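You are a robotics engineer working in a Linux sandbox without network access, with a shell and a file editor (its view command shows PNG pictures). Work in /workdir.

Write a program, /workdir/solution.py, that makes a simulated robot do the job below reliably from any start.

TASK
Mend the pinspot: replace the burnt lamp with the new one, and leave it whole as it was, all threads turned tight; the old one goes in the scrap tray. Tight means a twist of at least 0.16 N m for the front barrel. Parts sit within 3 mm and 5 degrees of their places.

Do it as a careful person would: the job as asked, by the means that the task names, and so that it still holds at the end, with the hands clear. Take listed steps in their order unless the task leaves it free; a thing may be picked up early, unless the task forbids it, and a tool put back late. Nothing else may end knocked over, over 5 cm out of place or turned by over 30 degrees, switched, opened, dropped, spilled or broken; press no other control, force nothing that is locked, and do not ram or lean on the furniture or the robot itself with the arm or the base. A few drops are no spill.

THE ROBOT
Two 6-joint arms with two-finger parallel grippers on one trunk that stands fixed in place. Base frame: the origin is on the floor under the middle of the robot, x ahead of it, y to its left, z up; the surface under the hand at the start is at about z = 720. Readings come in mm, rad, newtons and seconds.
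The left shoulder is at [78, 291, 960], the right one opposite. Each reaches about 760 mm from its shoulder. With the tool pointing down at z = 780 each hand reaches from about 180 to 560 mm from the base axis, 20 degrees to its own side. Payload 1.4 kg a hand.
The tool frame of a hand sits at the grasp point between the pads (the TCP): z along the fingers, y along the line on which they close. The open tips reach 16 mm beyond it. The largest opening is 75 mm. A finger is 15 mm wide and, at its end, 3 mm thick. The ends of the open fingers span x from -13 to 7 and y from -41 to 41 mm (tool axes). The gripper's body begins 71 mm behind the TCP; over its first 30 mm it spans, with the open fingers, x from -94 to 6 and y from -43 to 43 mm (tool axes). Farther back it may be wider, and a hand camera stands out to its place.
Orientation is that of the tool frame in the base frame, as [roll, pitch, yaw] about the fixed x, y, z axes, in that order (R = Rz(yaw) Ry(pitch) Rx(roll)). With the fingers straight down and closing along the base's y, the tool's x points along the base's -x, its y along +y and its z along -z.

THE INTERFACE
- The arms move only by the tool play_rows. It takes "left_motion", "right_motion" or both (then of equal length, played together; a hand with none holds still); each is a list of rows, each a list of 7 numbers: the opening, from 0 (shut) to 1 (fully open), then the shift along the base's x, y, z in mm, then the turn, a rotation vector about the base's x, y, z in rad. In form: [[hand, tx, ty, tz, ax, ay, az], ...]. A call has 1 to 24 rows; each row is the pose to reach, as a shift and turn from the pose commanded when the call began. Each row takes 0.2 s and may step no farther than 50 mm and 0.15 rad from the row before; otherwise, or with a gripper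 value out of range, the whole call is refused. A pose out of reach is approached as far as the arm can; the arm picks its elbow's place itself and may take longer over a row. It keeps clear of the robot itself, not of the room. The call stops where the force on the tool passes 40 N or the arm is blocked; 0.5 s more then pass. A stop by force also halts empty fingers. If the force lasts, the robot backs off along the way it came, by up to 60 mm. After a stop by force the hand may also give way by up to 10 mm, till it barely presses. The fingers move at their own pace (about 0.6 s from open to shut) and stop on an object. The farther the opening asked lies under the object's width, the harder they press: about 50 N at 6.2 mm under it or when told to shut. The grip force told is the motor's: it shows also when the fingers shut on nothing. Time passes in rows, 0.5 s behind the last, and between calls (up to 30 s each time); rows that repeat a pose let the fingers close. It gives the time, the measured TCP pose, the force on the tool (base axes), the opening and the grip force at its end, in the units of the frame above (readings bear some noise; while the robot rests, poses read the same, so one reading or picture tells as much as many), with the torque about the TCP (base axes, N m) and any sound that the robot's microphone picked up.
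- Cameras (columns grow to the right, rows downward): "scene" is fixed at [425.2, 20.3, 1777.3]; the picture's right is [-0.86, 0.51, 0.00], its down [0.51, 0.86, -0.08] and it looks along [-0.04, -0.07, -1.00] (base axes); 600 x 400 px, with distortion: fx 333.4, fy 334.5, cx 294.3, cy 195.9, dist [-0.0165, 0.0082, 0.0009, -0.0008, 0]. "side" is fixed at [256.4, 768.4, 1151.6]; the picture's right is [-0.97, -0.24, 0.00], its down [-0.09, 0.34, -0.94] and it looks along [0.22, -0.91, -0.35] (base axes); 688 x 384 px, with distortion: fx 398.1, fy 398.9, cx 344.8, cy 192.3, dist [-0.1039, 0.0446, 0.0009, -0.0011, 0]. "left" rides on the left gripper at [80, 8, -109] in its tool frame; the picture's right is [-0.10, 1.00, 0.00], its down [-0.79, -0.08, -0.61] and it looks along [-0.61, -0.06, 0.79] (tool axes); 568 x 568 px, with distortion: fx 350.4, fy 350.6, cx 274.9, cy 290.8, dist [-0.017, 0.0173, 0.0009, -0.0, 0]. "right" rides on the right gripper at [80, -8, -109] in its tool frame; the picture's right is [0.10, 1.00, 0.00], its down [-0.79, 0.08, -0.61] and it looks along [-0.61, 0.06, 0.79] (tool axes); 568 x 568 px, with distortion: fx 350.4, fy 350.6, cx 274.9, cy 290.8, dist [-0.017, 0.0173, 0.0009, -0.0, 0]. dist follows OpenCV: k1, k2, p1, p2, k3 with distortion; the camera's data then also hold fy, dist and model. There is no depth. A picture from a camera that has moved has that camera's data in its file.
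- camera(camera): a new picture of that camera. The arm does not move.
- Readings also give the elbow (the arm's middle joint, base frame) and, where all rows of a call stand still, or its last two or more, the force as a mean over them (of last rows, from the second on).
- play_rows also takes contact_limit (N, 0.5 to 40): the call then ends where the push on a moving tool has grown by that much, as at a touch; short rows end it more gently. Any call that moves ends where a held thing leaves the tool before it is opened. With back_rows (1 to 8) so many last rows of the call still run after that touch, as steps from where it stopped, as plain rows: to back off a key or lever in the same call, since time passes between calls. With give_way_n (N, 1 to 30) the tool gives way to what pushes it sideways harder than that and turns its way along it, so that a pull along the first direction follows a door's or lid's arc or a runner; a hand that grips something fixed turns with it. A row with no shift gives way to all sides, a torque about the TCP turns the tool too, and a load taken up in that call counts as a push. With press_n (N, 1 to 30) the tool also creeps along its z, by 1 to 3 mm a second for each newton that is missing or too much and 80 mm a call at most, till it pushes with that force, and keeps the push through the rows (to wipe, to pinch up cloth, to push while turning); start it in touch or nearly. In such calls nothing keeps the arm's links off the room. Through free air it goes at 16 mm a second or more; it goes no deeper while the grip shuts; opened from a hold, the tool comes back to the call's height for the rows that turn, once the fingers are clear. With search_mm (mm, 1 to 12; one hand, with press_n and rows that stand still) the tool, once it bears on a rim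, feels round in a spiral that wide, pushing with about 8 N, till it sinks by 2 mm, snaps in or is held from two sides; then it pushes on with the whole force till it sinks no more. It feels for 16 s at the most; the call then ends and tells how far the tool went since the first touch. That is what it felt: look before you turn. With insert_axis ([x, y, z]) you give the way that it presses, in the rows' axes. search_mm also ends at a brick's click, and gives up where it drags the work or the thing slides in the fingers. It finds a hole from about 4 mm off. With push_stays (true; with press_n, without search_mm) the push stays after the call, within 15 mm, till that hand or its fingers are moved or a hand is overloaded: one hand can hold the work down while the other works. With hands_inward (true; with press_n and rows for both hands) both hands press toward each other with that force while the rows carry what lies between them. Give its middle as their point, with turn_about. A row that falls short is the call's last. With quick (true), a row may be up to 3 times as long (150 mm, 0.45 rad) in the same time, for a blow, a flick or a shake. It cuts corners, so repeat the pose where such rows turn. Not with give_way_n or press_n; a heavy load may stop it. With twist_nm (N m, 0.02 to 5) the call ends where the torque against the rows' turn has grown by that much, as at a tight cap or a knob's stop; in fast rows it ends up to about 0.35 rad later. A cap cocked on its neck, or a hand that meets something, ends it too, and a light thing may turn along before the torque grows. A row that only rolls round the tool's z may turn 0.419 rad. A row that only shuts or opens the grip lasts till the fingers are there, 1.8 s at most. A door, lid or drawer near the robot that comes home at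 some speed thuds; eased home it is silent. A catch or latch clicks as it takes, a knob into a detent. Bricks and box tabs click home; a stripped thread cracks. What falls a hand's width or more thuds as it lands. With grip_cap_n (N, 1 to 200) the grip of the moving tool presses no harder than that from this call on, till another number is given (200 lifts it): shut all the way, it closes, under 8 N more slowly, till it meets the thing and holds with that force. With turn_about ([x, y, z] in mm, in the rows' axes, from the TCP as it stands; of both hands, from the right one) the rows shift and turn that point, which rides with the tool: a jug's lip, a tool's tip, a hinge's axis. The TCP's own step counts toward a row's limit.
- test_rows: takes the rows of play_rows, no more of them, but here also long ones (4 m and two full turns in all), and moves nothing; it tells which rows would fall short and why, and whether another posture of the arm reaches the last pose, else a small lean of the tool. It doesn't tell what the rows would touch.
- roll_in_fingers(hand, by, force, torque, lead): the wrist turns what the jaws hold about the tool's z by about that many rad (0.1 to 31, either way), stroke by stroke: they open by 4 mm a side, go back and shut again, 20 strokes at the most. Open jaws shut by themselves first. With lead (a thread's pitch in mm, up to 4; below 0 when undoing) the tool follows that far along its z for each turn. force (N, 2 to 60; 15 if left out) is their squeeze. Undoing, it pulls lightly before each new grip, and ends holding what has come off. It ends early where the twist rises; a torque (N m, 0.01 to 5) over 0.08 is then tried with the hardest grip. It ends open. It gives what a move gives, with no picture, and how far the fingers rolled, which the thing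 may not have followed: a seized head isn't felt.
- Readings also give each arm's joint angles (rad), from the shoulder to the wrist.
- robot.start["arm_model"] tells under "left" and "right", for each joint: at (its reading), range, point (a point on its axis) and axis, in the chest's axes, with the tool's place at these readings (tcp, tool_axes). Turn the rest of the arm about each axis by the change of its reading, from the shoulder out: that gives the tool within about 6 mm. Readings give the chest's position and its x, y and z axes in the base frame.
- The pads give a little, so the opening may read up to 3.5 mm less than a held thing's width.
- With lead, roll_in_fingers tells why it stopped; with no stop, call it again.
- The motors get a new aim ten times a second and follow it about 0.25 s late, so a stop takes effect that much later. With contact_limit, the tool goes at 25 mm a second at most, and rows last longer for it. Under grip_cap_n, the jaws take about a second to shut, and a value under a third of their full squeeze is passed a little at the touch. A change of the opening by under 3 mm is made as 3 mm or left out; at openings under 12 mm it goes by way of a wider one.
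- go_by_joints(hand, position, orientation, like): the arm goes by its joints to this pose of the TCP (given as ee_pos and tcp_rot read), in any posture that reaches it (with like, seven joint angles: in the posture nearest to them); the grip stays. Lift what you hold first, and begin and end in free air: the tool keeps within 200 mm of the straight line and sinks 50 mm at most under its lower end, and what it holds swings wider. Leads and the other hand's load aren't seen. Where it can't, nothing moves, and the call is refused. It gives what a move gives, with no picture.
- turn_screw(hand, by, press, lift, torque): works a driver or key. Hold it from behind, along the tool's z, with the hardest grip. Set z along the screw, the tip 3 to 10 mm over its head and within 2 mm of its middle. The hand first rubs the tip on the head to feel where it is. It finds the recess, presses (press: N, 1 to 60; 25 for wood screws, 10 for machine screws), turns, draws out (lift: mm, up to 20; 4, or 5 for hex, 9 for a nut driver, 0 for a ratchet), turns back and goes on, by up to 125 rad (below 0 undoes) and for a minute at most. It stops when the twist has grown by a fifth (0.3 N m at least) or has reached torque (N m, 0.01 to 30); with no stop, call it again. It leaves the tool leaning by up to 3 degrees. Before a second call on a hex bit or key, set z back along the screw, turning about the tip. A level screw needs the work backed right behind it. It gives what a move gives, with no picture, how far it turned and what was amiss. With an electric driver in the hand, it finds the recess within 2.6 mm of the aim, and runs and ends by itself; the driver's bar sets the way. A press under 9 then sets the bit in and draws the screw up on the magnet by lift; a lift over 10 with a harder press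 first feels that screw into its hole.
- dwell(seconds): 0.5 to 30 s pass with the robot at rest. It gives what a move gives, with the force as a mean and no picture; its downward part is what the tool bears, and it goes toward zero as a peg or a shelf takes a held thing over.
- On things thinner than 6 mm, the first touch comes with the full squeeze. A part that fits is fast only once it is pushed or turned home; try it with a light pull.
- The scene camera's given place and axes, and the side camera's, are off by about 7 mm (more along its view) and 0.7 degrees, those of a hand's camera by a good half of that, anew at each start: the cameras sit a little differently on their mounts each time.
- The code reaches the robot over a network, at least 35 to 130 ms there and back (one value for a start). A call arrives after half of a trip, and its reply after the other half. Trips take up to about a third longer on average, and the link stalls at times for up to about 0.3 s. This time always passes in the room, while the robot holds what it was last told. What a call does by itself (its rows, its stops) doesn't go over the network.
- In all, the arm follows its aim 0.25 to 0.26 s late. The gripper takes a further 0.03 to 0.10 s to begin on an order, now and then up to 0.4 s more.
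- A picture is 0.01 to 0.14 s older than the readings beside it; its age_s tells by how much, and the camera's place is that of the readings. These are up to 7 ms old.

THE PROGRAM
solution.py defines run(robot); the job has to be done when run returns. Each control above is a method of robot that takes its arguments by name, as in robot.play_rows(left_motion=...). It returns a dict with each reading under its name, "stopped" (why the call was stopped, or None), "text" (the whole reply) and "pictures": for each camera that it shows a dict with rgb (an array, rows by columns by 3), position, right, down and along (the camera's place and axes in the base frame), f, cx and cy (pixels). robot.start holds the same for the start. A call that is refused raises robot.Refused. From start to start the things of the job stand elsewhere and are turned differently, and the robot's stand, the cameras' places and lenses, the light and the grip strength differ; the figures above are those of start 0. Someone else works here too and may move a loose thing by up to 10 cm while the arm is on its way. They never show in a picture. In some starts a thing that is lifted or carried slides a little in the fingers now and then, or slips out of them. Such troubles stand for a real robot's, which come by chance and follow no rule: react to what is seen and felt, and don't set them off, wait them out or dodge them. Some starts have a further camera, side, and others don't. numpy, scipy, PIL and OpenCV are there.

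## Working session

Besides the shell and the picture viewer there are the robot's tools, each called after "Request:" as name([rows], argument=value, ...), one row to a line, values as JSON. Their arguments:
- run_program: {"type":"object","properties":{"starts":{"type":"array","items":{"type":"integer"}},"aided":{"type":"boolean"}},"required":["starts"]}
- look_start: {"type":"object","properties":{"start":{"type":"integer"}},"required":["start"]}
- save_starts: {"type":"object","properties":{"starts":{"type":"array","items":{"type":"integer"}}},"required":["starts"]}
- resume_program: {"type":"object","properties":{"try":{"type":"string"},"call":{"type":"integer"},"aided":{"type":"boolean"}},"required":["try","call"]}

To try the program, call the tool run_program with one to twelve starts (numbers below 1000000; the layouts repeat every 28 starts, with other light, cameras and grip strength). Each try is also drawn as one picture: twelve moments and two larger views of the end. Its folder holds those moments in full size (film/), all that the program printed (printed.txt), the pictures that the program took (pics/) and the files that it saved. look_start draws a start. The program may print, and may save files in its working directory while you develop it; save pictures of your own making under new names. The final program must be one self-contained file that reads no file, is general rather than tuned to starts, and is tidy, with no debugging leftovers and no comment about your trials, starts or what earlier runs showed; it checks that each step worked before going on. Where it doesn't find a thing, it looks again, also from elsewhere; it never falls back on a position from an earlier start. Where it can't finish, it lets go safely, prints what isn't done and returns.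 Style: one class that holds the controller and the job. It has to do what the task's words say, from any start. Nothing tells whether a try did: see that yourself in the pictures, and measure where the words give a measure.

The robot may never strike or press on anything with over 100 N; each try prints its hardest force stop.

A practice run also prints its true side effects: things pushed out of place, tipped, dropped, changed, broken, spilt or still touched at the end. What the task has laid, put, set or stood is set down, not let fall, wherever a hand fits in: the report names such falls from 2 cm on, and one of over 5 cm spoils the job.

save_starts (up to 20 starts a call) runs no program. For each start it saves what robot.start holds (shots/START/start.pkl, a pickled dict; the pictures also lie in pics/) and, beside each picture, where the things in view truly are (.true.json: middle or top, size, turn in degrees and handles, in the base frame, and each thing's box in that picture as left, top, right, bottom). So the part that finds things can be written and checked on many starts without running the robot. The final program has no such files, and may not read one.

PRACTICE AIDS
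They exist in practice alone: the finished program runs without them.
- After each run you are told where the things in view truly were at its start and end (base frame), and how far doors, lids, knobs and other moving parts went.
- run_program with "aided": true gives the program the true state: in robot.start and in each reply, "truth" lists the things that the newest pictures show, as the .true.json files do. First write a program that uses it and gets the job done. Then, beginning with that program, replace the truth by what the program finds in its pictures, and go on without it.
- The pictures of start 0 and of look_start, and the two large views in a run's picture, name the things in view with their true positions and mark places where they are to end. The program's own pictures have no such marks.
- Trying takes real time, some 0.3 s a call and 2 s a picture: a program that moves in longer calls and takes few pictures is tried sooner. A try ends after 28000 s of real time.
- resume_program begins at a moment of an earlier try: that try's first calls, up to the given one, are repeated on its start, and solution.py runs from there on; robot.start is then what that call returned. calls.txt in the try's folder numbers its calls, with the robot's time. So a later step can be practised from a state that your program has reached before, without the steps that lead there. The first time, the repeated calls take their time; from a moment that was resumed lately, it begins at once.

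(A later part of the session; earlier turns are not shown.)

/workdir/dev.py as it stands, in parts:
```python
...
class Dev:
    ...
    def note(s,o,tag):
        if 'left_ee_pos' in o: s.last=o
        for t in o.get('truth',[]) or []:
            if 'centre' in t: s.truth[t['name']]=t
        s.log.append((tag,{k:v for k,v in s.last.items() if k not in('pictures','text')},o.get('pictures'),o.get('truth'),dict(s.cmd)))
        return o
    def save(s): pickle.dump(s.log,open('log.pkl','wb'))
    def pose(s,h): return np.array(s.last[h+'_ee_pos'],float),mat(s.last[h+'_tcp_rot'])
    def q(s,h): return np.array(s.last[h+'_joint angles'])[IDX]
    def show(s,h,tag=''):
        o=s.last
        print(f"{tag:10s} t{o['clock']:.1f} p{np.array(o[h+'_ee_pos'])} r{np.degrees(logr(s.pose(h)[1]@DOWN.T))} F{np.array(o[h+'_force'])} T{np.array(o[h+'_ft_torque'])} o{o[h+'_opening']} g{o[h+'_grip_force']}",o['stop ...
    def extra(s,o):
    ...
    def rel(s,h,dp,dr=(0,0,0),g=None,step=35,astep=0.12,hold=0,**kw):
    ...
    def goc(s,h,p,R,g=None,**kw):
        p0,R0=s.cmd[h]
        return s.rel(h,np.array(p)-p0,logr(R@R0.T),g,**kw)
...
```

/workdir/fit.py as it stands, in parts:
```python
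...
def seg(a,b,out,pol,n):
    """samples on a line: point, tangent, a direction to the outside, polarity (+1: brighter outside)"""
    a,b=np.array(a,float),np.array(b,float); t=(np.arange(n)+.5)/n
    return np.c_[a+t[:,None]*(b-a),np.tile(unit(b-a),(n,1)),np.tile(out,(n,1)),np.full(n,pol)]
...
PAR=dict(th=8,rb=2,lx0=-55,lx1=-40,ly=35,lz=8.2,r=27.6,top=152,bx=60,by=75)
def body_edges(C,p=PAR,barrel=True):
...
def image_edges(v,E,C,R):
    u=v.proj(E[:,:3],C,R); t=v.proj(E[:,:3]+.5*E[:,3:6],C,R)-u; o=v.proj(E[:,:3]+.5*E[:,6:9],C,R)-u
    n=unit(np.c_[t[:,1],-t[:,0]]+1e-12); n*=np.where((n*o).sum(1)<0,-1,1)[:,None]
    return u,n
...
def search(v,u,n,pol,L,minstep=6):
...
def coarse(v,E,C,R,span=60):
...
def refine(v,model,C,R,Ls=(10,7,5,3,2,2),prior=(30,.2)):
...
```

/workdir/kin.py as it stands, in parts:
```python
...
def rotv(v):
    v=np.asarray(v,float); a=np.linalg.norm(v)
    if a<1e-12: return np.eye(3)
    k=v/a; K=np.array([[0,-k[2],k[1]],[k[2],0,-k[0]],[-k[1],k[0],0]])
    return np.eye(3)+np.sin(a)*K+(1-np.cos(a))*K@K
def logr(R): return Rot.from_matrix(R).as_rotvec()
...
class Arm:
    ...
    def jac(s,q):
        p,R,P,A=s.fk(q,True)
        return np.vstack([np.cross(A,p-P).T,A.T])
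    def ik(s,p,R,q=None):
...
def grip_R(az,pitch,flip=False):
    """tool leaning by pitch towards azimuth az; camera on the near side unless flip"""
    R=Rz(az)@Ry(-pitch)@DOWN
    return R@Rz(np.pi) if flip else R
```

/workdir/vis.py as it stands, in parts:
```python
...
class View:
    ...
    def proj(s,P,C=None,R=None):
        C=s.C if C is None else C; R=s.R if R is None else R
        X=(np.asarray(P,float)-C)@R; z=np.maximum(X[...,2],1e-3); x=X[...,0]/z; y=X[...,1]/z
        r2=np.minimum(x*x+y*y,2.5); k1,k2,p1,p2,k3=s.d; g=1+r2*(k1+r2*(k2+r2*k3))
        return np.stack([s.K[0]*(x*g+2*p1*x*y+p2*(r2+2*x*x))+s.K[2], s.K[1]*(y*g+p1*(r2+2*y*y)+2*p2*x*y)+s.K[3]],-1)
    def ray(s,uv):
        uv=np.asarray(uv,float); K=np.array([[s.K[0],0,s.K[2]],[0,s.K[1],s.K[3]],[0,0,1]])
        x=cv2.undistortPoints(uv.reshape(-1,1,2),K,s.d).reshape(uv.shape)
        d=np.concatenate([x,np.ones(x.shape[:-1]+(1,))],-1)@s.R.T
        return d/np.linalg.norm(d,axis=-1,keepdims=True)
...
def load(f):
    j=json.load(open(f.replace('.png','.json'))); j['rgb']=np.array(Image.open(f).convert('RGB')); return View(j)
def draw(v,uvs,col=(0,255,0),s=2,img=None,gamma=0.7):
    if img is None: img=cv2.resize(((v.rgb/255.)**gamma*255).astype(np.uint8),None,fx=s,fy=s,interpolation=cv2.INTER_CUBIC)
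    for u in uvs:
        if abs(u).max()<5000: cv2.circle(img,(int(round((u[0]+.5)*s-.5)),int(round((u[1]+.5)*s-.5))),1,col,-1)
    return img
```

View /workdir/v/a.png

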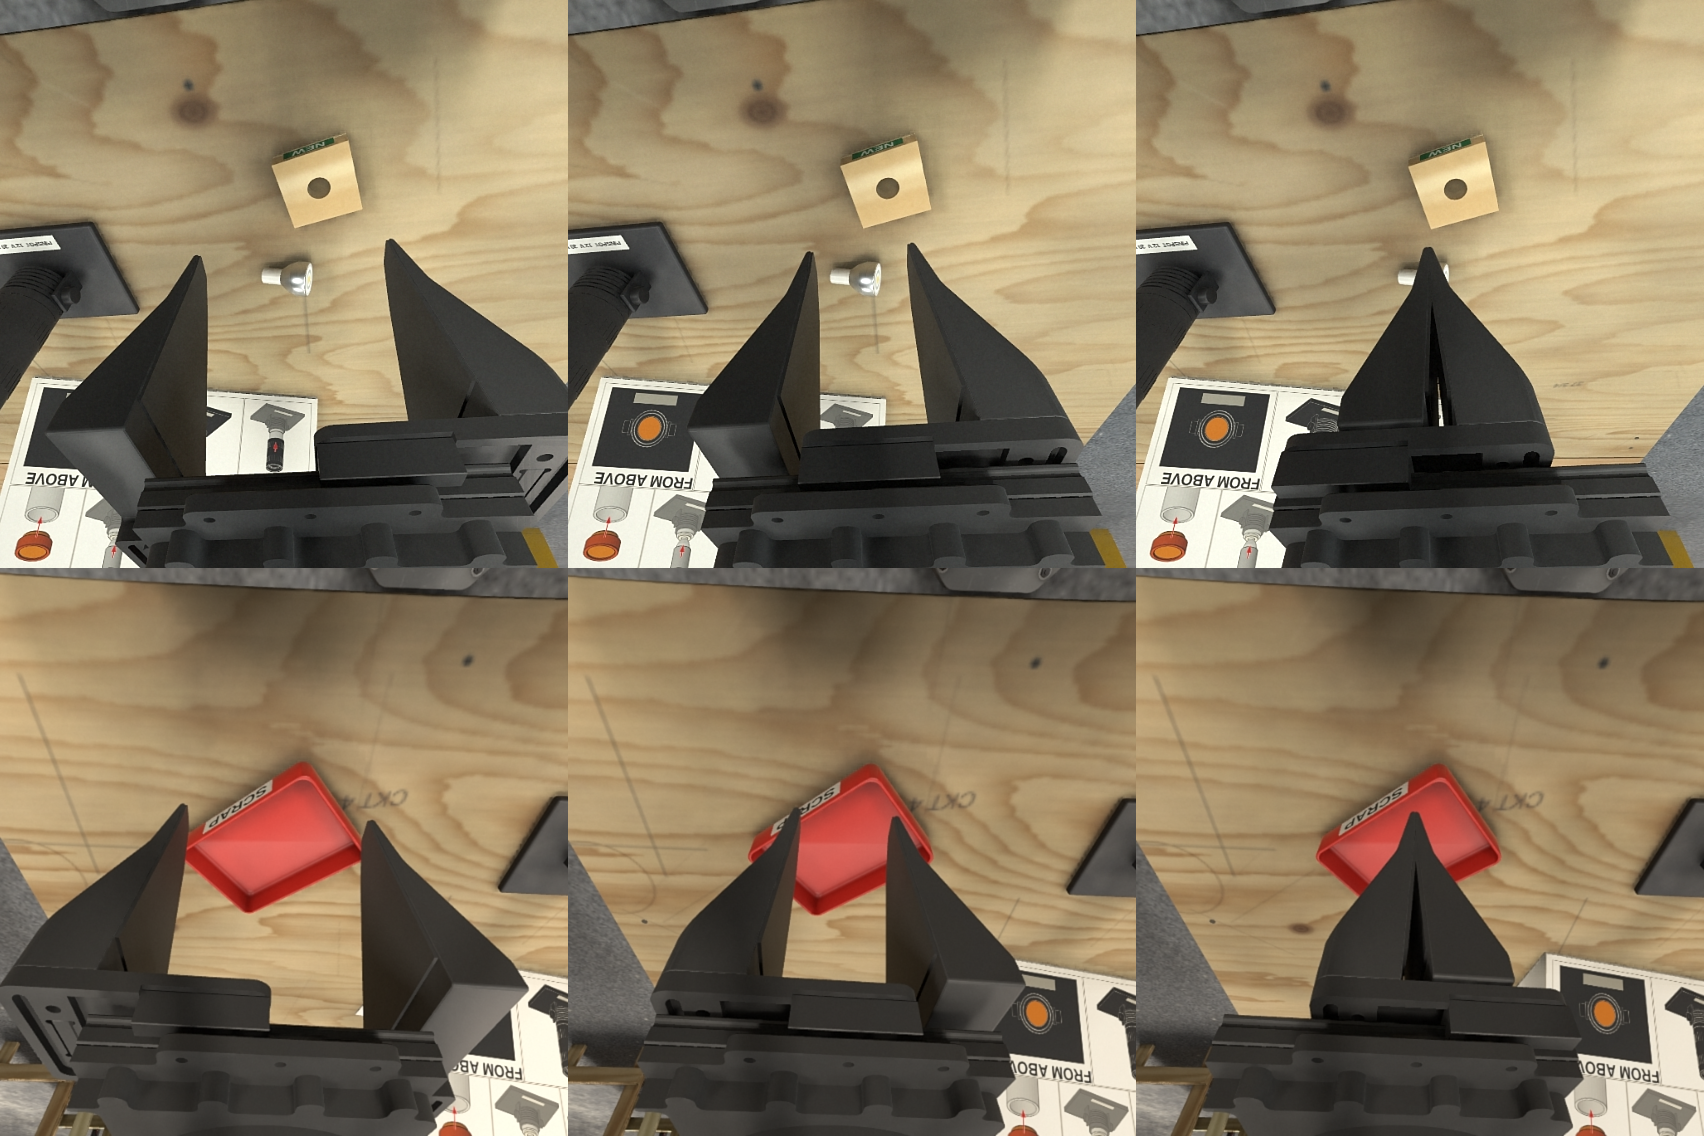

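```bash
cd /workdir; cat > solution.py <<'E'
import sys,time; sys.path.insert(0,'/workdir')
from dev import *
r=np.radians
def run(robot):
    D=Dev(robot); h='left'; A=D.arm[h]
    def rep(tag):
        p,R=D.pose(h); q=A.ik(p,R,D.q(h)); qc=A.ik(*D.cmd[h],q)
        J=A.jac(q); J[:3]/=1000; tau=J.T@np.r_[D.last[h+'_force'],D.last[h+'_ft_torque']]
        print(f"{tag:8s} {D.last['clock']:5.1f} p-p0",p-p0,'p-cmd',p-D.cmd[h][0],'dq',np.round((qc-q)*1000).astype(int),'F',np.array(D.last[h+'_force']))
    p0=np.array([420,200,880.]); R=grip_R(r(-15),r(25))
    D.goc(h,p0,R); rep('arrive')
    for i in range(3): D.note(robot.dwell(seconds=1),'d'); rep('dwell')
    for i in range(2): D.rel(h,[0,0,0],hold=4); rep('still')
    for d in ([1,0,0],[-1,0,0],[0,0,-1],[0,0,1],[0,1,0],[0,-1,0]):
        for i in range(5):
            D.rel(h,np.array(d)*1.0); rep(''.join(map(str,d)))
    for st in (2,5):
        D.rel(h,[0,0,30]); rep('up')
        D.rel(h,[0,0,-30],step=st); rep(f'down{st}')
    D.save()
E
```

```text
(no output)
```

Request:
run_program(starts=[0])

```text
start 0: the program ran to its end; ended at 39 s after 40 calls; force stops 0; side effects: none; picture: runs/007_start0/film.png
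truly, at the start (base frame, mm): amber filter lens middle [405.0, 30.0, 848.0], turned -90.0 degrees; new lamp middle [422.0, 278.0, 734.0], turned -62.0 degrees; front barrel middle [405.0, 30.0, 826.0], turned -90.0 degrees; scrap tray top [408.0, -300.0, 724.0], turned -52.0 degrees; pinspot body middle [405.0, 30.0, 758.0], turned -90.0 degrees; lamp block middle [326.0, 314.0, 729.0], turned -77.0 degrees; scrap tray middle [408.0, -300.0, 736.0], turned -52.0 degrees
truly, at the end (base frame, mm): amber filter lens middle [405.0, 30.0, 848.0], turned -90.0 degrees; new lamp middle [422.0, 278.0, 734.0], turned -62.0 degrees; front barrel middle [405.0, 30.0, 826.0], turned -90.0 degrees; scrap tray top [408.0, -300.0, 724.0], turned -52.0 degrees; lamp block middle [326.0, 314.0, 729.0], turned -77.0 degrees; pinspot body middle [405.0, 30.0, 758.0], turned -90.0 degrees; scrap tray middle [408.0, -300.0, 736.0], turned -52.0 degrees; pinspot leaflet middle [725.0, 77.0, 853.0], turned -102.0 degrees
 -1.8] dq [ 3 -4 -2  4 -3  1] F [ 1.1 -0.1 -0.2]
00-1      18.1 p-p0 [-0.2  2.2 -2.4] p-cmd [-0.2  2.2 -1.4] dq [ 4 -2 -3  1 -3  1] F [ 5.2 -2.6  1.1]
00-1      18.9 p-p0 [-0.5  1.6 -3.3] p-cmd [-0.5  1.6 -1.3] dq [ 2 -1 -3  1 -4  0] F [1.2 0.7 0.9]
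00-1      19.6 p-p0 [-0.5  1.7 -3.2] p-cmd [-0.5  1.7 -0.2] dq [ 2  0 -1 -3 -3  0] F [ 0.5 -0.2  0.7]
00-1      20.4 p-p0 [-0.1  2.3 -4.2] p-cmd [-0.1  2.3 -0.2] dq [ 5  2 -3  1  0  3] F [ 3.7 -1.3  1.5]
00-1      21.1 p-p0 [-0.3  1.7 -4.2] p-cmd [-0.3  1.7  0.8] dq [ 3  4 -1 -3 -3  0] F [-0.2 -0.4  0.2]
001       21.9 p-p0 [-0.3  1.7 -4.2] p-cmd [-0.3  1.7 -0.2] dq [ 3  2 -3  1 -3  0] F [ 0.3  0.5 -0.1]
001       22.6 p-p0 [ 0.   2.1 -4.1] p-cmd [ 0.   2.1 -1.1] dq [ 4 -1 -3  3 -2  3] F [-3.7  1.2 -1.3]
001       23.4 p-p0 [-0.1  2.4 -4.2] p-cmd [-0.1  2.4 -2.2] dq [ 5 -1 -8  9 -3  1] F [-1.9  0.5 -0.7]
001       24.1 p-p0 [-0.2  2.8 -4. ] p-cmd [-0.2  2.8 -3. ] dq [  7  -2 -11  12   0   3] F [ 4.5 -2.6 -0.8]
001       24.9 p-p0 [-0.3  1.7 -3.2] p-cmd [-0.3  1.7 -3.2] dq [ 3 -3 -9 11 -3  0] F [-0.2  0.  -1.3]
010       25.7 p-p0 [-0.2  2.1 -3.3] p-cmd [-0.2  1.1 -3.3] dq [ 1 -4 -8 11 -5 -2] F [ 0.7  0.1 -1.3]
010       26.4 p-p0 [-0.2  2.3 -3.5] p-cmd [-0.2  0.3 -3.5] dq [-1 -6 -8 12 -4 -4] F [-0.7  0.6 -1.2]
010       27.2 p-p0 [ 0.   2.6 -3. ] p-cmd [ 0.  -0.4 -3. ] dq [-3 -5 -6 11 -6 -6] F [-0.2 -0.2 -0.4]
010       27.9 p-p0 [ 0.3  3.5 -1.7] p-cmd [ 0.3 -0.5 -1.7] dq [-3 -3 -4  9 -6 -6] F [ 1.2 -0.7 -0.8]
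010       28.7 p-p0 [ 0.4  4.8 -1.6] p-cmd [ 0.4 -0.2 -1.6] dq [-2 -3 -4  8 -4 -6] F [ 1.3 -1.1 -0.2]
0-10      29.5 p-p0 [ 0.3  4.3 -1.6] p-cmd [ 0.3  0.3 -1.6] dq [-1 -2 -5  9 -5 -4] F [-0.1  0.1 -1.2]
0-10      30.2 p-p0 [ 0.2  3.8 -1.6] p-cmd [ 0.2  0.8 -1.6] dq [ 0 -1 -6  9 -5 -3] F [ 0.6 -0.1  0.1]
0-10      31.0 p-p0 [ 0.2  3.3 -1.6] p-cmd [ 0.2  1.3 -1.6] dq [ 2 -1 -6  9 -4  0] F [ 1.   0.1 -0.4]
0-10      31.7 p-p0 [-0.5  2.5 -1.5] p-cmd [-0.5  1.5 -1.5] dq [ 3  1 -8  8 -1  1] F [-0.9  0.5 -1.3]
0-10      32.5 p-p0 [-0.6  1.6 -1.7] p-cmd [-0.6  1.6 -1.7] dq [ 3  1 -9  9 -1  1] F [-0.6 -0.1 -0.4]
up        33.2 p-p0 [ 0.1  0.2 29.4] p-cmd [ 0.1  0.2 -0.6] dq [ 0  0 -4  5 -1  0] F [-2.4  0.4 -1.6]
down2     36.8 p-p0 [ 0.4 -0.3  3. ] p-cmd [ 0.4 -0.3  3. ] dq [ 0  8  1 -2  1 -1] F [-0.8  1.   1.6]
up        37.6 p-p0 [-1.3  0.4 28.1] p-cmd [-1.3  0.4 -1.9] dq [  1   2 -10   7   1   0] F [ 0.  -0.3 -1.5]
down5     39.3 p-p0 [0.4 0.3 2.6] p-cmd [0.4 0.3 2.6] dq [ 2  6  2 -4  0 -2] F [ 0.2 -0.2  1.6]
```

```bash
cd /workdir; head -12 runs/007_start0/printed.txt
```

```text
arrive     1.8 p-p0 [-0.1  2.6  1.2] p-cmd [-0.1  2.6  1.2] dq [ 6  9 -7  4  0  3] F [ 3.4 -1.9  1.7]
dwell      3.3 p-p0 [-0.1  2.9  1. ] p-cmd [-0.1  2.9  1. ] dq [ 6  9 -8  5 -2  3] F [-0.7 -0.8  0.5]
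dwell      4.9 p-p0 [-0.1  2.9  1. ] p-cmd [-0.1  2.9  1. ] dq [ 6  9 -8  5 -2  3] F [ 0.3 -0.4  0.1]
dwell      6.5 p-p0 [-0.2  3.   0.9] p-cmd [-0.2  3.   0.9] dq [ 6  9 -9  6 -2  3] F [ 0.5 -0.6  0.2]
still      8.0 p-p0 [-0.2  3.   0.9] p-cmd [-0.2  3.   0.9] dq [ 6  9 -9  6 -2  3] F [-0.1 -0.8  0.4]
still      9.6 p-p0 [-0.3  3.   0.8] p-cmd [-0.3  3.   0.8] dq [  6   9 -10   6  -2   3] F [ 0.  -0.1  0.3]
100       10.3 p-p0 [-0.6  3.1  0. ] p-cmd [-1.6  3.1  0. ] dq [  5  10 -12   5  -3   2] F [-1.5  0.4 -0.5]
100       11.1 p-p0 [-0.5  2.7 -0.6] p-cmd [-2.5  2.7 -0.6] dq [  4  11 -16   6  -3   0] F [-1.5 -0.5  0.9]
100       11.9 p-p0 [ 1.3  2.3 -0.7] p-cmd [-1.7  2.3 -0.7] dq [  3   7 -13   6  -3   2] F [-2.2  1.3 -0.2]
100       12.6 p-p0 [ 2.5  1.7 -0.8] p-cmd [-1.5  1.7 -0.8] dq [  2   7 -12   7  -4   0] F [-1.6 -0.5 -0.3]
100       13.4 p-p0 [ 4.3  1.4 -0.6] p-cmd [-0.7  1.4 -0.6] dq [ 1  4 -8  6 -5 -3] F [-0.3  0.2  0.3]
-100      14.1 p-p0 [ 4.2  1.2 -0.6] p-cmd [ 0.2  1.2 -0.6] dq [ 2  2 -6  8 -4 -1] F [-0.4 -0.3  0.1]
```

```bash
cd /workdir; cat > t5.py <<'E'
import pickle
from fit import *
np.set_printoptions(precision=2,suppress=True,linewidth=170)
ims=[]
for h in('left','right'):
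    acc=[]
    for s in range(28):
        d=pickle.load(open(f'shots/{s}/start.pkl','rb')); p=d['pictures'][h]
        acc.append(p['rgb'].mean(2)<75)
        if s<3:
            v=View(p); Rt=mat(d[h+'_tcp_rot']); print(h,Rt.T@(v.C-d[h+'_ee_pos']),(Rt.T@v.R).T.ravel(),v.K,v.d)
    ims.append((np.mean(acc,0)*255).astype(np.uint8)[200:])
Image.fromarray(np.hstack(ims)).resize((568*3,368*3//2)).save('v/a.png')
E
python3 t5.py
```

```text
left [  80.48    6.83 -109.53] [-0.1   1.    0.   -0.79 -0.08 -0.61 -0.61 -0.06  0.79] [350.4 350.6 274.9 290.8] [-0.02  0.02  0.   -0.    0.  ]
left [  79.03    7.14 -109.6 ] [-0.1   1.    0.   -0.79 -0.08 -0.61 -0.61 -0.06  0.79] [350.4 350.6 274.9 290.8] [-0.02  0.02  0.   -0.    0.  ]
left [  80.91    8.1  -109.42] [-0.1   1.    0.   -0.79 -0.08 -0.61 -0.61 -0.06  0.79] [350.4 350.6 274.9 290.8] [-0.02  0.02  0.   -0.    0.  ]
right [  80.9    -8.18 -109.83] [ 0.1   1.   -0.   -0.79  0.08 -0.61 -0.61  0.06  0.79] [350.4 350.6 274.9 290.8] [-0.02  0.02  0.   -0.    0.  ]
right [  79.82   -9.13 -109.98] [ 0.1   1.    0.   -0.79  0.08 -0.61 -0.61  0.06  0.79] [350.4 350.6 274.9 290.8] [-0.02  0.02  0.   -0.    0.  ]
right [  80.37   -7.01 -109.8 ] [ 0.1   1.   -0.   -0.79  0.08 -0.61 -0.61  0.06  0.79] [350.4 350.6 274.9 290.8] [-0.02  0.02  0.   -0.    0.  ]
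```

View /workdir/v/a.png

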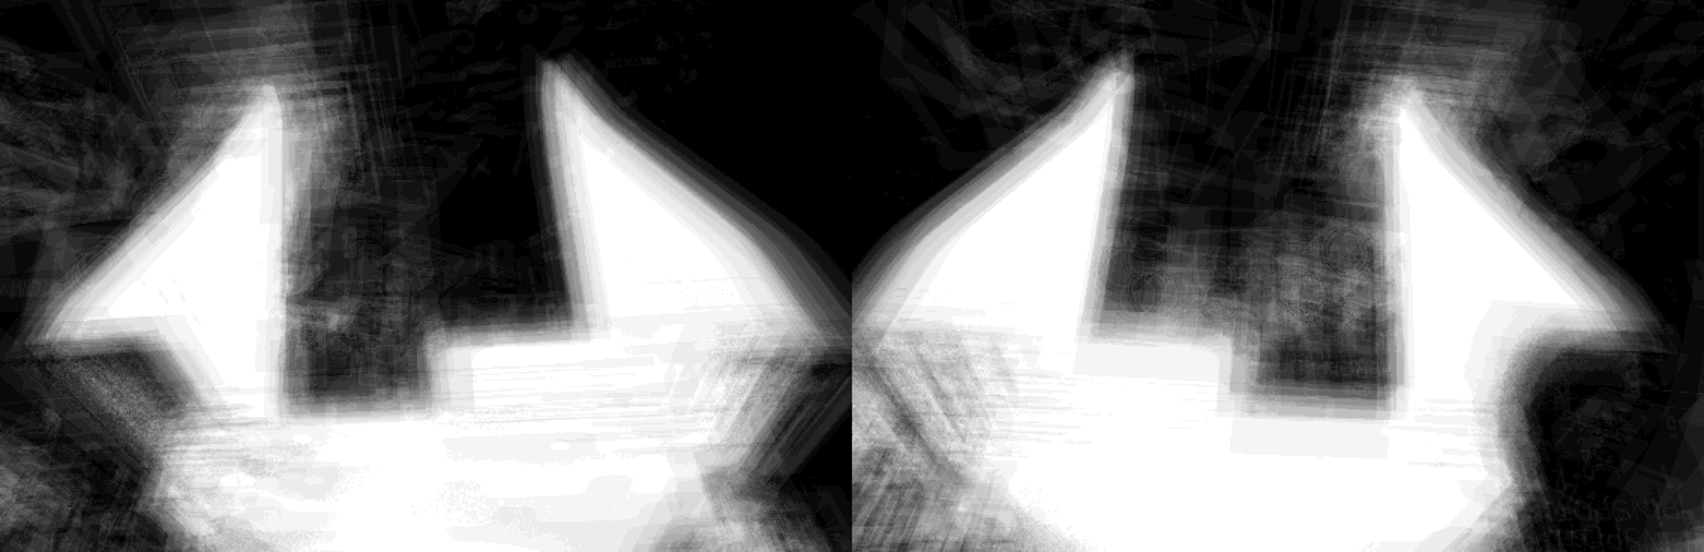

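```bash
cd /workdir; cat > t6.py <<'E'
import pickle
from fit import *
log=pickle.load(open('runs/006_start0/log.pkl','rb'))
P=[l for l in log if l[0]=='cam' and 'left' in l[2]][:3]
ims=[]
for l,x in ((P[0],195),(P[0],392),(P[1],240),(P[1],345),(P[2],291)):
    print(l[1]['left_opening'])
    a=l[2]['left']['rgb'][230:330,x-30:x+30]; ims.append(cv2.resize(((a/255.)**.5*255).astype(np.uint8),None,fx=6,fy=6,interpolation=cv2.INTER_CUBIC))
Image.fromarray(np.hstack(ims)).save('v/a.png')
E
python3 t6.py
```

```text
75.0
75.0
38.0
38.0
0.0
```

View /workdir/v/a.png

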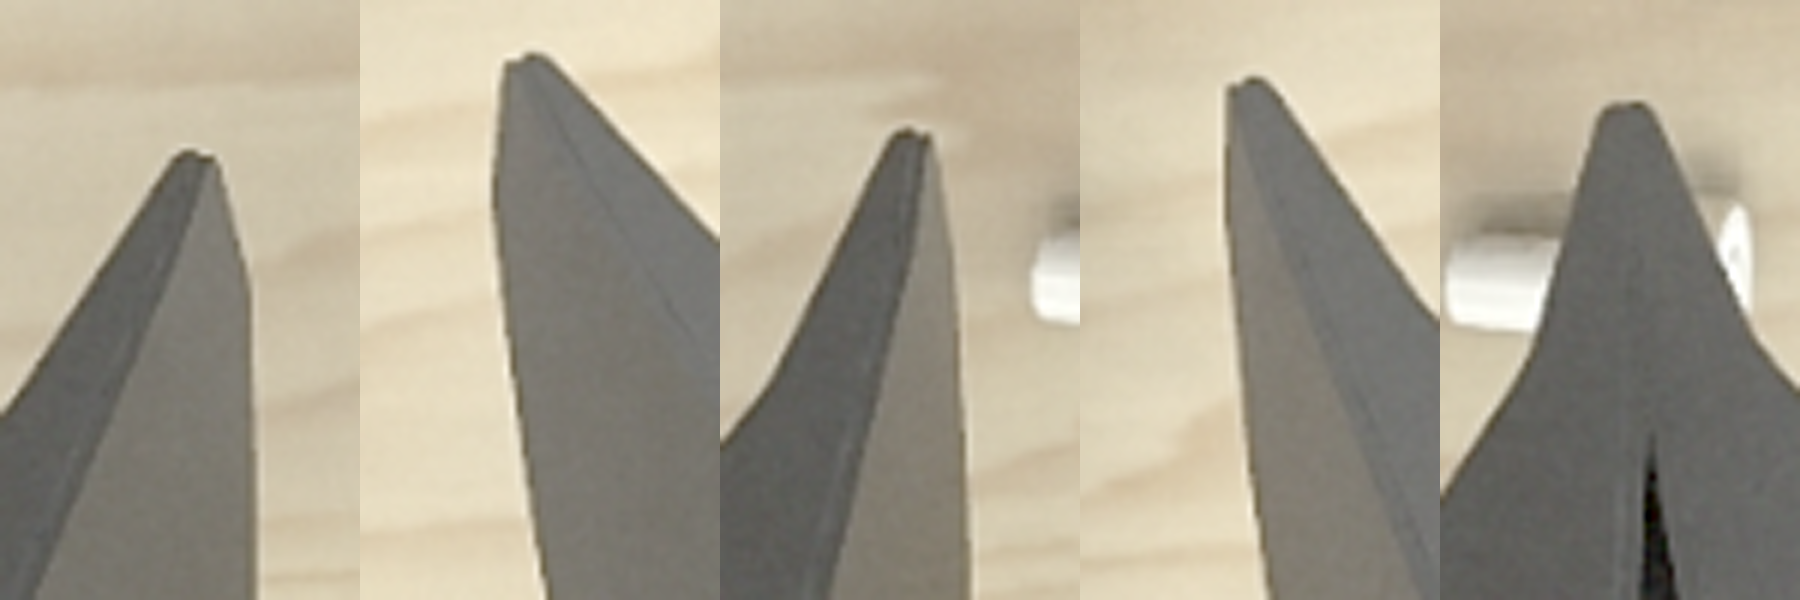

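```bash
cd /workdir; cat > t6.py <<'E'
import pickle
from fit import *
from scipy.optimize import least_squares
np.set_printoptions(precision=2,suppress=True,linewidth=170)
def toolview(l,h):
    v=View(l[2][h]); Rt=mat(l[1][h+'_tcp_rot']); v.C=Rt.T@(v.C-l[1][h+'_ee_pos']); v.R=Rt.T@v.R; v.w=l[1][h+'_opening']; return v
S=[]
for s in (0,1,2,3,5,6):
    log=pickle.load(open(f'runs/006_start{s}/log.pkl','rb'))
    for h in('left','right'):
        S.append((s,h,[toolview(l,h) for l in log if l[0]=='cam' and h in l[2]][:3]))
pickle.dump(S,open('fing.pkl','wb'))
v=S[0][2][0]; print(v.C,v.R.T.round(4).tolist())
print(np.mean([x[2][0].C for x in S[::2]],0),np.mean([x[2][0].C for x in S[1::2]],0))
for n,a,b in [('A',(200.4,255.9),(385.8,239.9)),('B',(206,278),(384,263)),('D',(194,256),(393,239)),('E',(166,298),(430,278)),('F',(86,378),(530,345))]:
    f=lambda p:np.r_[v.proj([p[0],-37.5-p[1],p[2]])-a,v.proj([p[0],37.5+p[1],p[2]])-b]
    r=least_squares(f,[0,0,0]); print(n,r.x,r.fun)
for u,y in(((206,470),-37.5),((206,400),-37.5),((409,421),37.5)):
    d=v.ray(u); print(v.C+d*(y-v.C[1])/d[1])
E
python3 t6.py
```

```text
[  80.27    6.95 -109.42] [[-0.0976, 0.9952, -0.0004], [-0.7878, -0.0775, -0.6111], [-0.6082, -0.0594, 0.7916]]
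[  80.05    7.1  -109.46] [  80.63   -8.24 -109.8 ]
A [-1585.87   818.89  2685.13] [-0.01 -0.16  0.01  0.15]
B [-2639.43  1182.48  3850.37] [-0.02 -0.3   0.02  0.3 ]
D [-2254.34  1252.58  3815.69] [-0.01 -0.07  0.01  0.07]
E [-3350.38  2094.55  4383.43] [ 0.02  0.3  -0.02 -0.28]
F [-1097.22   928.01   904.14] [-0.13 -2.04  0.12  1.9 ]
[-69.12 -37.5  -37.36]
[-52.44 -37.5  -13.82]
[-17.37  37.5  -50.75]
```

```bash
cd /workdir; cat > t7.py <<'E'
import pickle
from fit import *
from scipy.optimize import least_squares
np.set_printoptions(precision=2,suppress=True,linewidth=170)
S=pickle.load(open('fing.pkl','rb'))
v0,v1=S[0][2][:2]
# first guess from one camera, its place put right by the tip
def f(x): 
    return np.r_[[v.proj([7,sg*v.w/2,16],v.C+x)-u for v,sg,u in((v0,-1,(200.4,255.9)),(v0,1,(385.8,239.9)),(v1,-1,(244.9,252.1)),(v1,1,(339.3,244.1)))]].ravel()
r=least_squares(f,[0,0,0]); dc=r.x; print(dc,r.fun)
def ony(u,y):
    d=v0.ray(u); C=v0.C+dc; return C+d*(y-C[1])/d[1]
def onx(u,x):
    d=v0.ray(u); C=v0.C+dc; return C+d*(x-C[0])/d[0]
print(ony((206.2,278),-37.5),ony((384,263),37.5),ony((206,400),-37.5),ony((409,421),37.5))
for u in((194,256),(393,239),(166,298),(430,278),(86,378),(530,345),(47,433)): print(u,onx(u,6.5))
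E
python3 t7.py
```

```text
[-0.36 -6.66  3.15] [-0.04 -0.11  0.13  0.18  0.1  -0.06 -0.18 -0.01]
[ -4.15 -37.5   15.89] [-3.42 37.5  15.28] [-32.91 -37.5  -24.99] [-39.02  37.5  -34.81]
(194, 256) [  6.5  -40.48  17.11]
(393, 239) [ 6.5  40.65 17.22]
(166, 298) [  6.5  -45.54  -9.95]
(430, 278) [  6.5   45.72 -10.28]
(86, 378) [  6.5  -59.98 -43.81]
(530, 345) [  6.5   60.38 -42.43]
(47, 433) [  6.5  -62.57 -60.12]
```

```bash
cd /workdir; cat > t7.py <<'E'
import pickle
from fit import *
from scipy.optimize import least_squares
np.set_printoptions(precision=2,suppress=True,linewidth=170)
S=pickle.load(open('fing.pkl','rb'))
def toolview(d,h):
    v=View(d['pictures'][h]); Rt=mat(d[h+'_tcp_rot']); v.C=Rt.T@(v.C-d[h+'_ee_pos']); v.R=Rt.T@v.R; v.w=d[h+'_opening']; return v
V0=np.array([[7,0,16],[-4,0,16],[-36,0,-30],[6.5,3,16.5],[6.5,8.2,-10],[6.5,22.7,-43]],float)
def fing(V,w):
    E=[]
    for sg in(-1,1):
        A,B,G,D,K,F=V*[1,sg,1]+[0,sg*w/2,0]
        E+=[seg(D,K,(0,sg,0),1,12),seg(K,F,(0,sg,0),1,12),seg(A*.7+D*.3,A*.3+D*.7,(0,0,1),1,3)]
        if w>50: E+=[seg(A,B,(0,-sg,0),1,6),seg(B,G,(0,-sg,0),1,16)]
    return np.vstack(E)
NOM={}
for h in('left','right'):
    vs=[toolview(pickle.load(open(f'shots/{s}/start.pkl','rb')),h) for s in range(28)]
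    NOM[h]=(np.mean([v.C for v in vs],0),Rot.from_matrix([v.R for v in vs]).mean().as_matrix()); print(h,NOM[h][0],np.std([v.C for v in vs],0),NOM[h][1].T.round(4).tolist())
    S+=[(s,h,[v]) for s,v in enumerate(vs) if s not in(0,1,2,3,5,6)]
def shift0(v,C,R):
    g=cv2.GaussianBlur(np.log(v.g+15),(0,0),2); gx=cv2.Sobel(g,cv2.CV_32F,1,0)/8; gy=cv2.Sobel(g,cv2.CV_32F,0,1)/8
    E=fing(V0,v.w); u,n=image_edges(v,E,C,R)
    G=np.mgrid[-9:9.1:1.,-9:9.1:1.,-9:9.1:2.].reshape(3,-1).T@R.T
    q=np.clip(np.round(v.proj(E[None,:,:3]-G[:,None],C,R)).astype(int),0,567)
    d=gx[q[...,1],q[...,0]]*n[:,0]+gy[q[...,1],q[...,0]]*n[:,1]
    return C+G[np.clip(d,-.02,.12).sum(1).argmax()]
P=[[shift0(vs[0],*NOM[h]),NOM[h][1]] for s,h,vs in S]
V=V0.copy()
for L in(6,4,3,2,2):
    obs=[]
    for (s,h,vs),(C,R) in zip(S,P):
        o=[]
        for v in vs:
            E=fing(V,v.w); u,n=image_edges(v,E,C,R); d,ok,_=search(v,u,n,E[:,9],L,10); o.append((ok,n[ok],(u+d[:,None]*n)[ok]))
        obs.append(o)
    def rc(i,V,x):
        s,h,vs=S[i]; C=NOM[h][0]+x[:3]; R=rotv(x[3:]/57.3)@NOM[h][1]
        return np.concatenate([((v.proj(fing(V,v.w)[ok,:3],C,R)-q)*n).sum(1)/.3 for v,(ok,n,q) in zip(vs,obs[i])])
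    X=np.array([np.r_[C-NOM[h][0],logr(R@NOM[h][1].T)*57.3] for (s,h,vs),(C,R) in zip(S,P)])
    for it in range(3):
        N=18+6*len(S); H=np.zeros((N,N)); b=np.zeros(N); med=[]
        for i in range(len(S)):
            r=rc(i,V,X[i]); med.append(np.median(abs(r))*.3)
            J=np.stack([(rc(i,V+.01*np.eye(18)[k].reshape(6,3),X[i])-r)/.01 for k in range(18)]+[(rc(i,V,X[i]+.01*np.eye(6)[k])-r)/.01 for k in range(6)],1)
            w=1/(1+(r/L)**2)**2*.3; ix=np.r_[0:18,18+6*i:24+6*i]; H[np.ix_(ix,ix)]+=J.T@(J*w[:,None]); b[ix]+=J.T@(w*r)
        sd=np.r_[np.full(18,3.),np.tile([2.5]*3+[.3]*3,len(S))]; sd[[1,4,7]]=.01 ; sd[7]=1
        x=-np.linalg.solve(H+np.diag(sd**-2),b+np.r_[(V-V0).ravel(),X.ravel()]/sd**2)
        V=V+x[:18].reshape(6,3); X=X+x[18:].reshape(-1,6)
    P=[[NOM[h][0]+x[:3],rotv(x[3:]/57.3)@NOM[h][1]] for (s,h,vs),x in zip(S,X)]
print(V,np.median(med),np.max(med)); print(X[:12],X.mean(0),X.std(0),abs(X).max(0))
pickle.dump((V,NOM,{(s,h):p for (s,h,vs),p in zip(S,P)}),open('mount.pkl','wb'))
E
time python3 t7.py
```

```text
left [  80.13    7.69 -109.44] [0.86 0.86 0.14] [[-0.0978, 0.9952, -0.0004], [-0.7868, -0.0775, -0.6123], [-0.6094, -0.0596, 0.7907]]
right [  80.22   -7.96 -109.8 ] [0.69 0.81 0.21] [[0.0973, 0.9953, -0.0002], [-0.787, 0.0768, -0.6122], [-0.6093, 0.0597, 0.7907]]
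[[  5.36  -0.    15.91]
 [ -7.99  -0.01  15.07]
 [-38.61   0.48 -28.01]
 [  7.96   1.62  13.23]
 [  8.24   6.34 -14.28]
 [  8.49  18.75 -44.64]] 0.10654321334243383 0.21055599947086964
[[-1.27 -6.85  2.31  0.19  0.07  0.06]
 [-1.27  0.14 -1.02  0.24  0.01  0.12]
 [ 2.62 -0.43 -5.55 -0.32  0.19 -0.4 ]
 [ 3.92  0.91 -0.96  0.07  0.05  0.04]
 [ 4.58  4.38 -0.47 -0.29  0.07  0.22]
 [ 0.34  5.72  3.5  -0.27 -0.07  0.32]
 [ 2.21  1.99  1.68  0.17  0.03 -0.35]
 [ 3.01  1.16 -4.02  0.32  0.12  0.08]
 [ 3.9  -0.68 -1.15 -0.59  0.   -0.38]
 [ 1.08 -5.33 -2.36  0.18 -0.1   0.24]
 [ 0.62 -0.67 -1.22 -0.32  0.17 -0.09]
 [ 0.37  0.71  2.52 -0.32  0.31 -0.03]] [ 0.04  0.22  0.1  -0.08  0.   -0.01] [2.88 2.83 3.01 0.23 0.22 0.18] [6.54 7.12 7.82 0.64 0.59 0.53]
real	0m16.855s
user	0m15.971s
sys	0m1.012s
```

```bash
cd /workdir; cat >> fit.py <<'E'
FING=np.array([[5.4,0,15.9],[-8,0,15.1],[-38.6,.5,-28],[8,1.6,13.2],[8.2,6.3,-14.3],[8.5,18.8,-44.6],[8.5,22,-64],[-64,0,-64],[-64,22,-64]])
def gmask(v,C,R,w):
    M=np.zeros(v.g.shape,np.uint8)
    for P in [FING*[1,sg,1]+[0,sg*w/2,0] for sg in(-1,1)]+[np.array([[9,y,z] for y in(-48,0,48) for z in(-58,-110)])]:
        cv2.fillConvexPoly(M,cv2.convexHull(np.round(v.proj(P,C,R)).astype(np.int32)),1)
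    return cv2.dilate(M,np.ones((11,11),np.uint8))>0
E
cat > t8.py <<'E'
import glob,pickle
from fit import *
np.set_printoptions(precision=2,suppress=True,linewidth=170)
V,NOM,MT=pickle.load(open('mount.pkl','rb'))
p=dict(PAR); p.update({'th': 10.5, 'lx0': -54.58, 'lx1': -38.28, 'ly': 35.36, 'lz': 10.7, 'r': 28.2})
out={}
for s in(0,1,2,3,5,6):
    log=pickle.load(open(f'runs/006_start{s}/log.pkl','rb'))
    O=np.array([t['centre'] for t in log[0][3] if t['name']=='front barrel'][0]); O[2]=720
    for h in('left','right'):
        L=[l for l in log if l[0]=='cam' and h in l[2]][3:]; o=[]
        for l in L:
            v=View(l[2][h]); rd=l[1]; v.mask=gmask(v,*MT[s,h],75)
            Rt=mat(rd[h+'_tcp_rot']); C=rd[h+'_ee_pos']+Rt@MT[s,h][0]-O; R=Rt@MT[s,h][1]
            E,ok=body_edges(C,p); C1,R1,sc=coarse(v,E[ok],C,R)
            C1,R1,f=refine(v,lambda C:body_edges(C,p),C1,R1,Ls=(10,10,7,7,5,3,2,2))
            o.append((rd,v,C1,R1,f))
        print(s,h,[f"{x[4]['good']}/{x[4]['tot']}" for x in o])
        out[s,h]=(O,log[0][1],o)
pickle.dump(out,open('cal1.pkl','wb'))
E
time python3 t8.py
```

```text
0 left ['151/158', '147/180', '102/175', '139/155', '141/157', '154/177', '170/184', '159/183', '151/180', '160/187', '155/190', '71/95', '123/140', '89/90']
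0 right ['143/152', '149/180', '143/180', '149/166', '148/190', '162/187', '157/184', '165/181', '167/189', '141/177', '168/188', '92/104', '105/115', '88/92']
1 left ['136/139', '140/162', '121/180', '135/174', '156/185', '132/166', '158/183', '148/182', '157/191', '160/186', '151/190', '79/119', '100/108', '79/82']
1 right ['140/145', '157/173', '141/181', '160/179', '160/190', '162/187', '161/190', '169/183', '140/185', '142/175', '165/181', '103/125', '103/110', '89/90']
2 left ['111/144', '136/180', '115/180', '141/176', '141/188', '141/178', '141/187', '157/182', '148/190', '150/187', '147/190', '100/128', '59/102', '87/91']
2 right ['146/157', '160/181', '140/181', '157/173', '154/190', '157/187', '156/190', '172/184', '144/186', '142/177', '162/183', '85/112', '111/117', '93/95']
3 left ['131/146', '158/177', '119/180', '150/175', '165/188', '140/178', '167/188', '162/181', '161/190', '152/187', '147/190', '89/123', '99/110', '86/91']
3 right ['140/145', '156/179', '146/180', '158/173', '159/190', '171/187', '160/188', '174/183', '150/189', '146/163', '169/184', '96/113', '108/110', '85/85']
5 left ['140/151', '151/181', '136/181', '152/179', '163/179', '144/165', '152/180', '158/187', '159/191', '157/186', '161/190', '87/118', '96/108', '84/90']
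5 right ['160/165', '156/181', '142/178', '124/142', '157/186', '174/187', '161/180', '165/183', '146/185', '149/177', '141/159', '79/95', '128/131', '87/87']
6 left ['137/143', '139/154', '141/180', '158/173', '171/188', '134/153', '165/182', '144/187', '145/190', '95/106', '79/85']
6 right ['144/163', '156/181', '135/182', '146/176', '155/190', '162/185', '167/190', '161/189', '165/179', '139/177', '168/178', '85/107', '103/119', '91/93']
real	0m59.832s
user	0m51.139s
sys	0m8.800s
```

```bash
cd /workdir; cat > t9.py <<'E'
import pickle,sys
from fit import *
np.set_printoptions(precision=2,suppress=True,linewidth=170)
V,NOM,MT=pickle.load(open('mount.pkl','rb')); D=pickle.load(open('cal1.pkl','rb'))
p=dict(PAR); p.update({'th': 10.5, 'lx0': -54.58, 'lx1': -38.28, 'ly': 35.36, 'lz': 10.7, 'r': 28.2,'bias':0})
keys=['th','lx0','lx1','ly','lz','r','bias','rb']
def grav(A,q):
    p,R,P,X=A.fk(q,True)
    ms=[((P[1]+P[2])/2,1.3,1),((P[2]+P[3])/2,1.0,2),(P[3],.4,3),(P[4],.35,4),(P[5]+R[:,2]*30,.7,5)]
    return np.array([sum(X[j]@np.cross((c-P[j])/1000,[0,0,-9.81*m]) for c,m,k in ms if k>=j) for j in range(6)])
# shape first, with free poses
for rep in range(3):
    H=np.zeros((8,8)); b=np.zeros(8); good=0
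    for k,(O,st,o) in D.items():
        for i,(rd,v,C,R,f) in enumerate(o):
            C,R,f=refine(v,lambda C:body_edges(C,p),C,R,Ls=(3,2)); o[i]=(rd,v,C,R,f); good+=f['good']
            def res(x):
                pp=dict(p); pp.update({k:p[k]+d for k,d in zip(keys,x)}); E=body_edges(C,pp)[0][f['ok']]
                return ((v.proj(E[:,:3],C+x[8:11],rotv(x[11:]/100)@R)-f['q'])*f['n']).sum(1)+pp['bias']*E[:,9]
            r=res(np.zeros(14)); J=np.stack([(res(.01*e)-r)/.01 for e in np.eye(14)],1); w=1/(1+(r/.5)**2)**2
            h=J.T@(J*w[:,None])+1e-4*np.eye(14); g=J.T@(w*r); K=h[:8,8:]@np.linalg.inv(h[8:,8:])
            H+=h[:8,:8]-K@h[8:,:8]; b+=g[:8]-K@g[8:]
    x=-np.linalg.solve(H,b); p.update({k:p[k]+d for k,d in zip(keys,x)}); print(good,{k:round(float(p[k]),2) for k in keys})
pickle.dump((D,p),open('cal2.pkl','wb'))
ims=[]
for k,i in(((0,'left'),1),((0,'left'),2),((1,'left'),5),((2,'right'),8)):
    rd,v,C,R,f=D[k][2][i]; E,ok=body_edges(C,p); u=v.proj(E[:,:3],C,R); g=np.zeros(len(E),bool); g[np.flatnonzero(f['ok'])[abs(f['r'])<1]]=1
    im=draw(v,u[g]); im=draw(v,u[~g&ok],(255,0,0),img=im); ims.append(im[::-1,::-1][330:,330:830])
Image.fromarray(np.hstack(ims)).save('v/a.png')
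E
time python3 t9.py
```

```text
22662 {'th': 13.13, 'lx0': -54.18, 'lx1': -37.89, 'ly': 35.11, 'lz': 12.13, 'r': 28.0, 'bias': 0.01, 'rb': 5.4}
23308 {'th': 14.06, 'lx0': -54.04, 'lx1': -37.76, 'ly': 35.05, 'lz': 12.62, 'r': 27.93, 'bias': 0.01, 'rb': 6.52}
23427 {'th': 14.44, 'lx0': -54.01, 'lx1': -37.72, 'ly': 35.04, 'lz': 12.82, 'r': 27.91, 'bias': 0.01, 'rb': 6.94}
real	0m17.571s
user	0m16.509s
sys	0m1.161s
```

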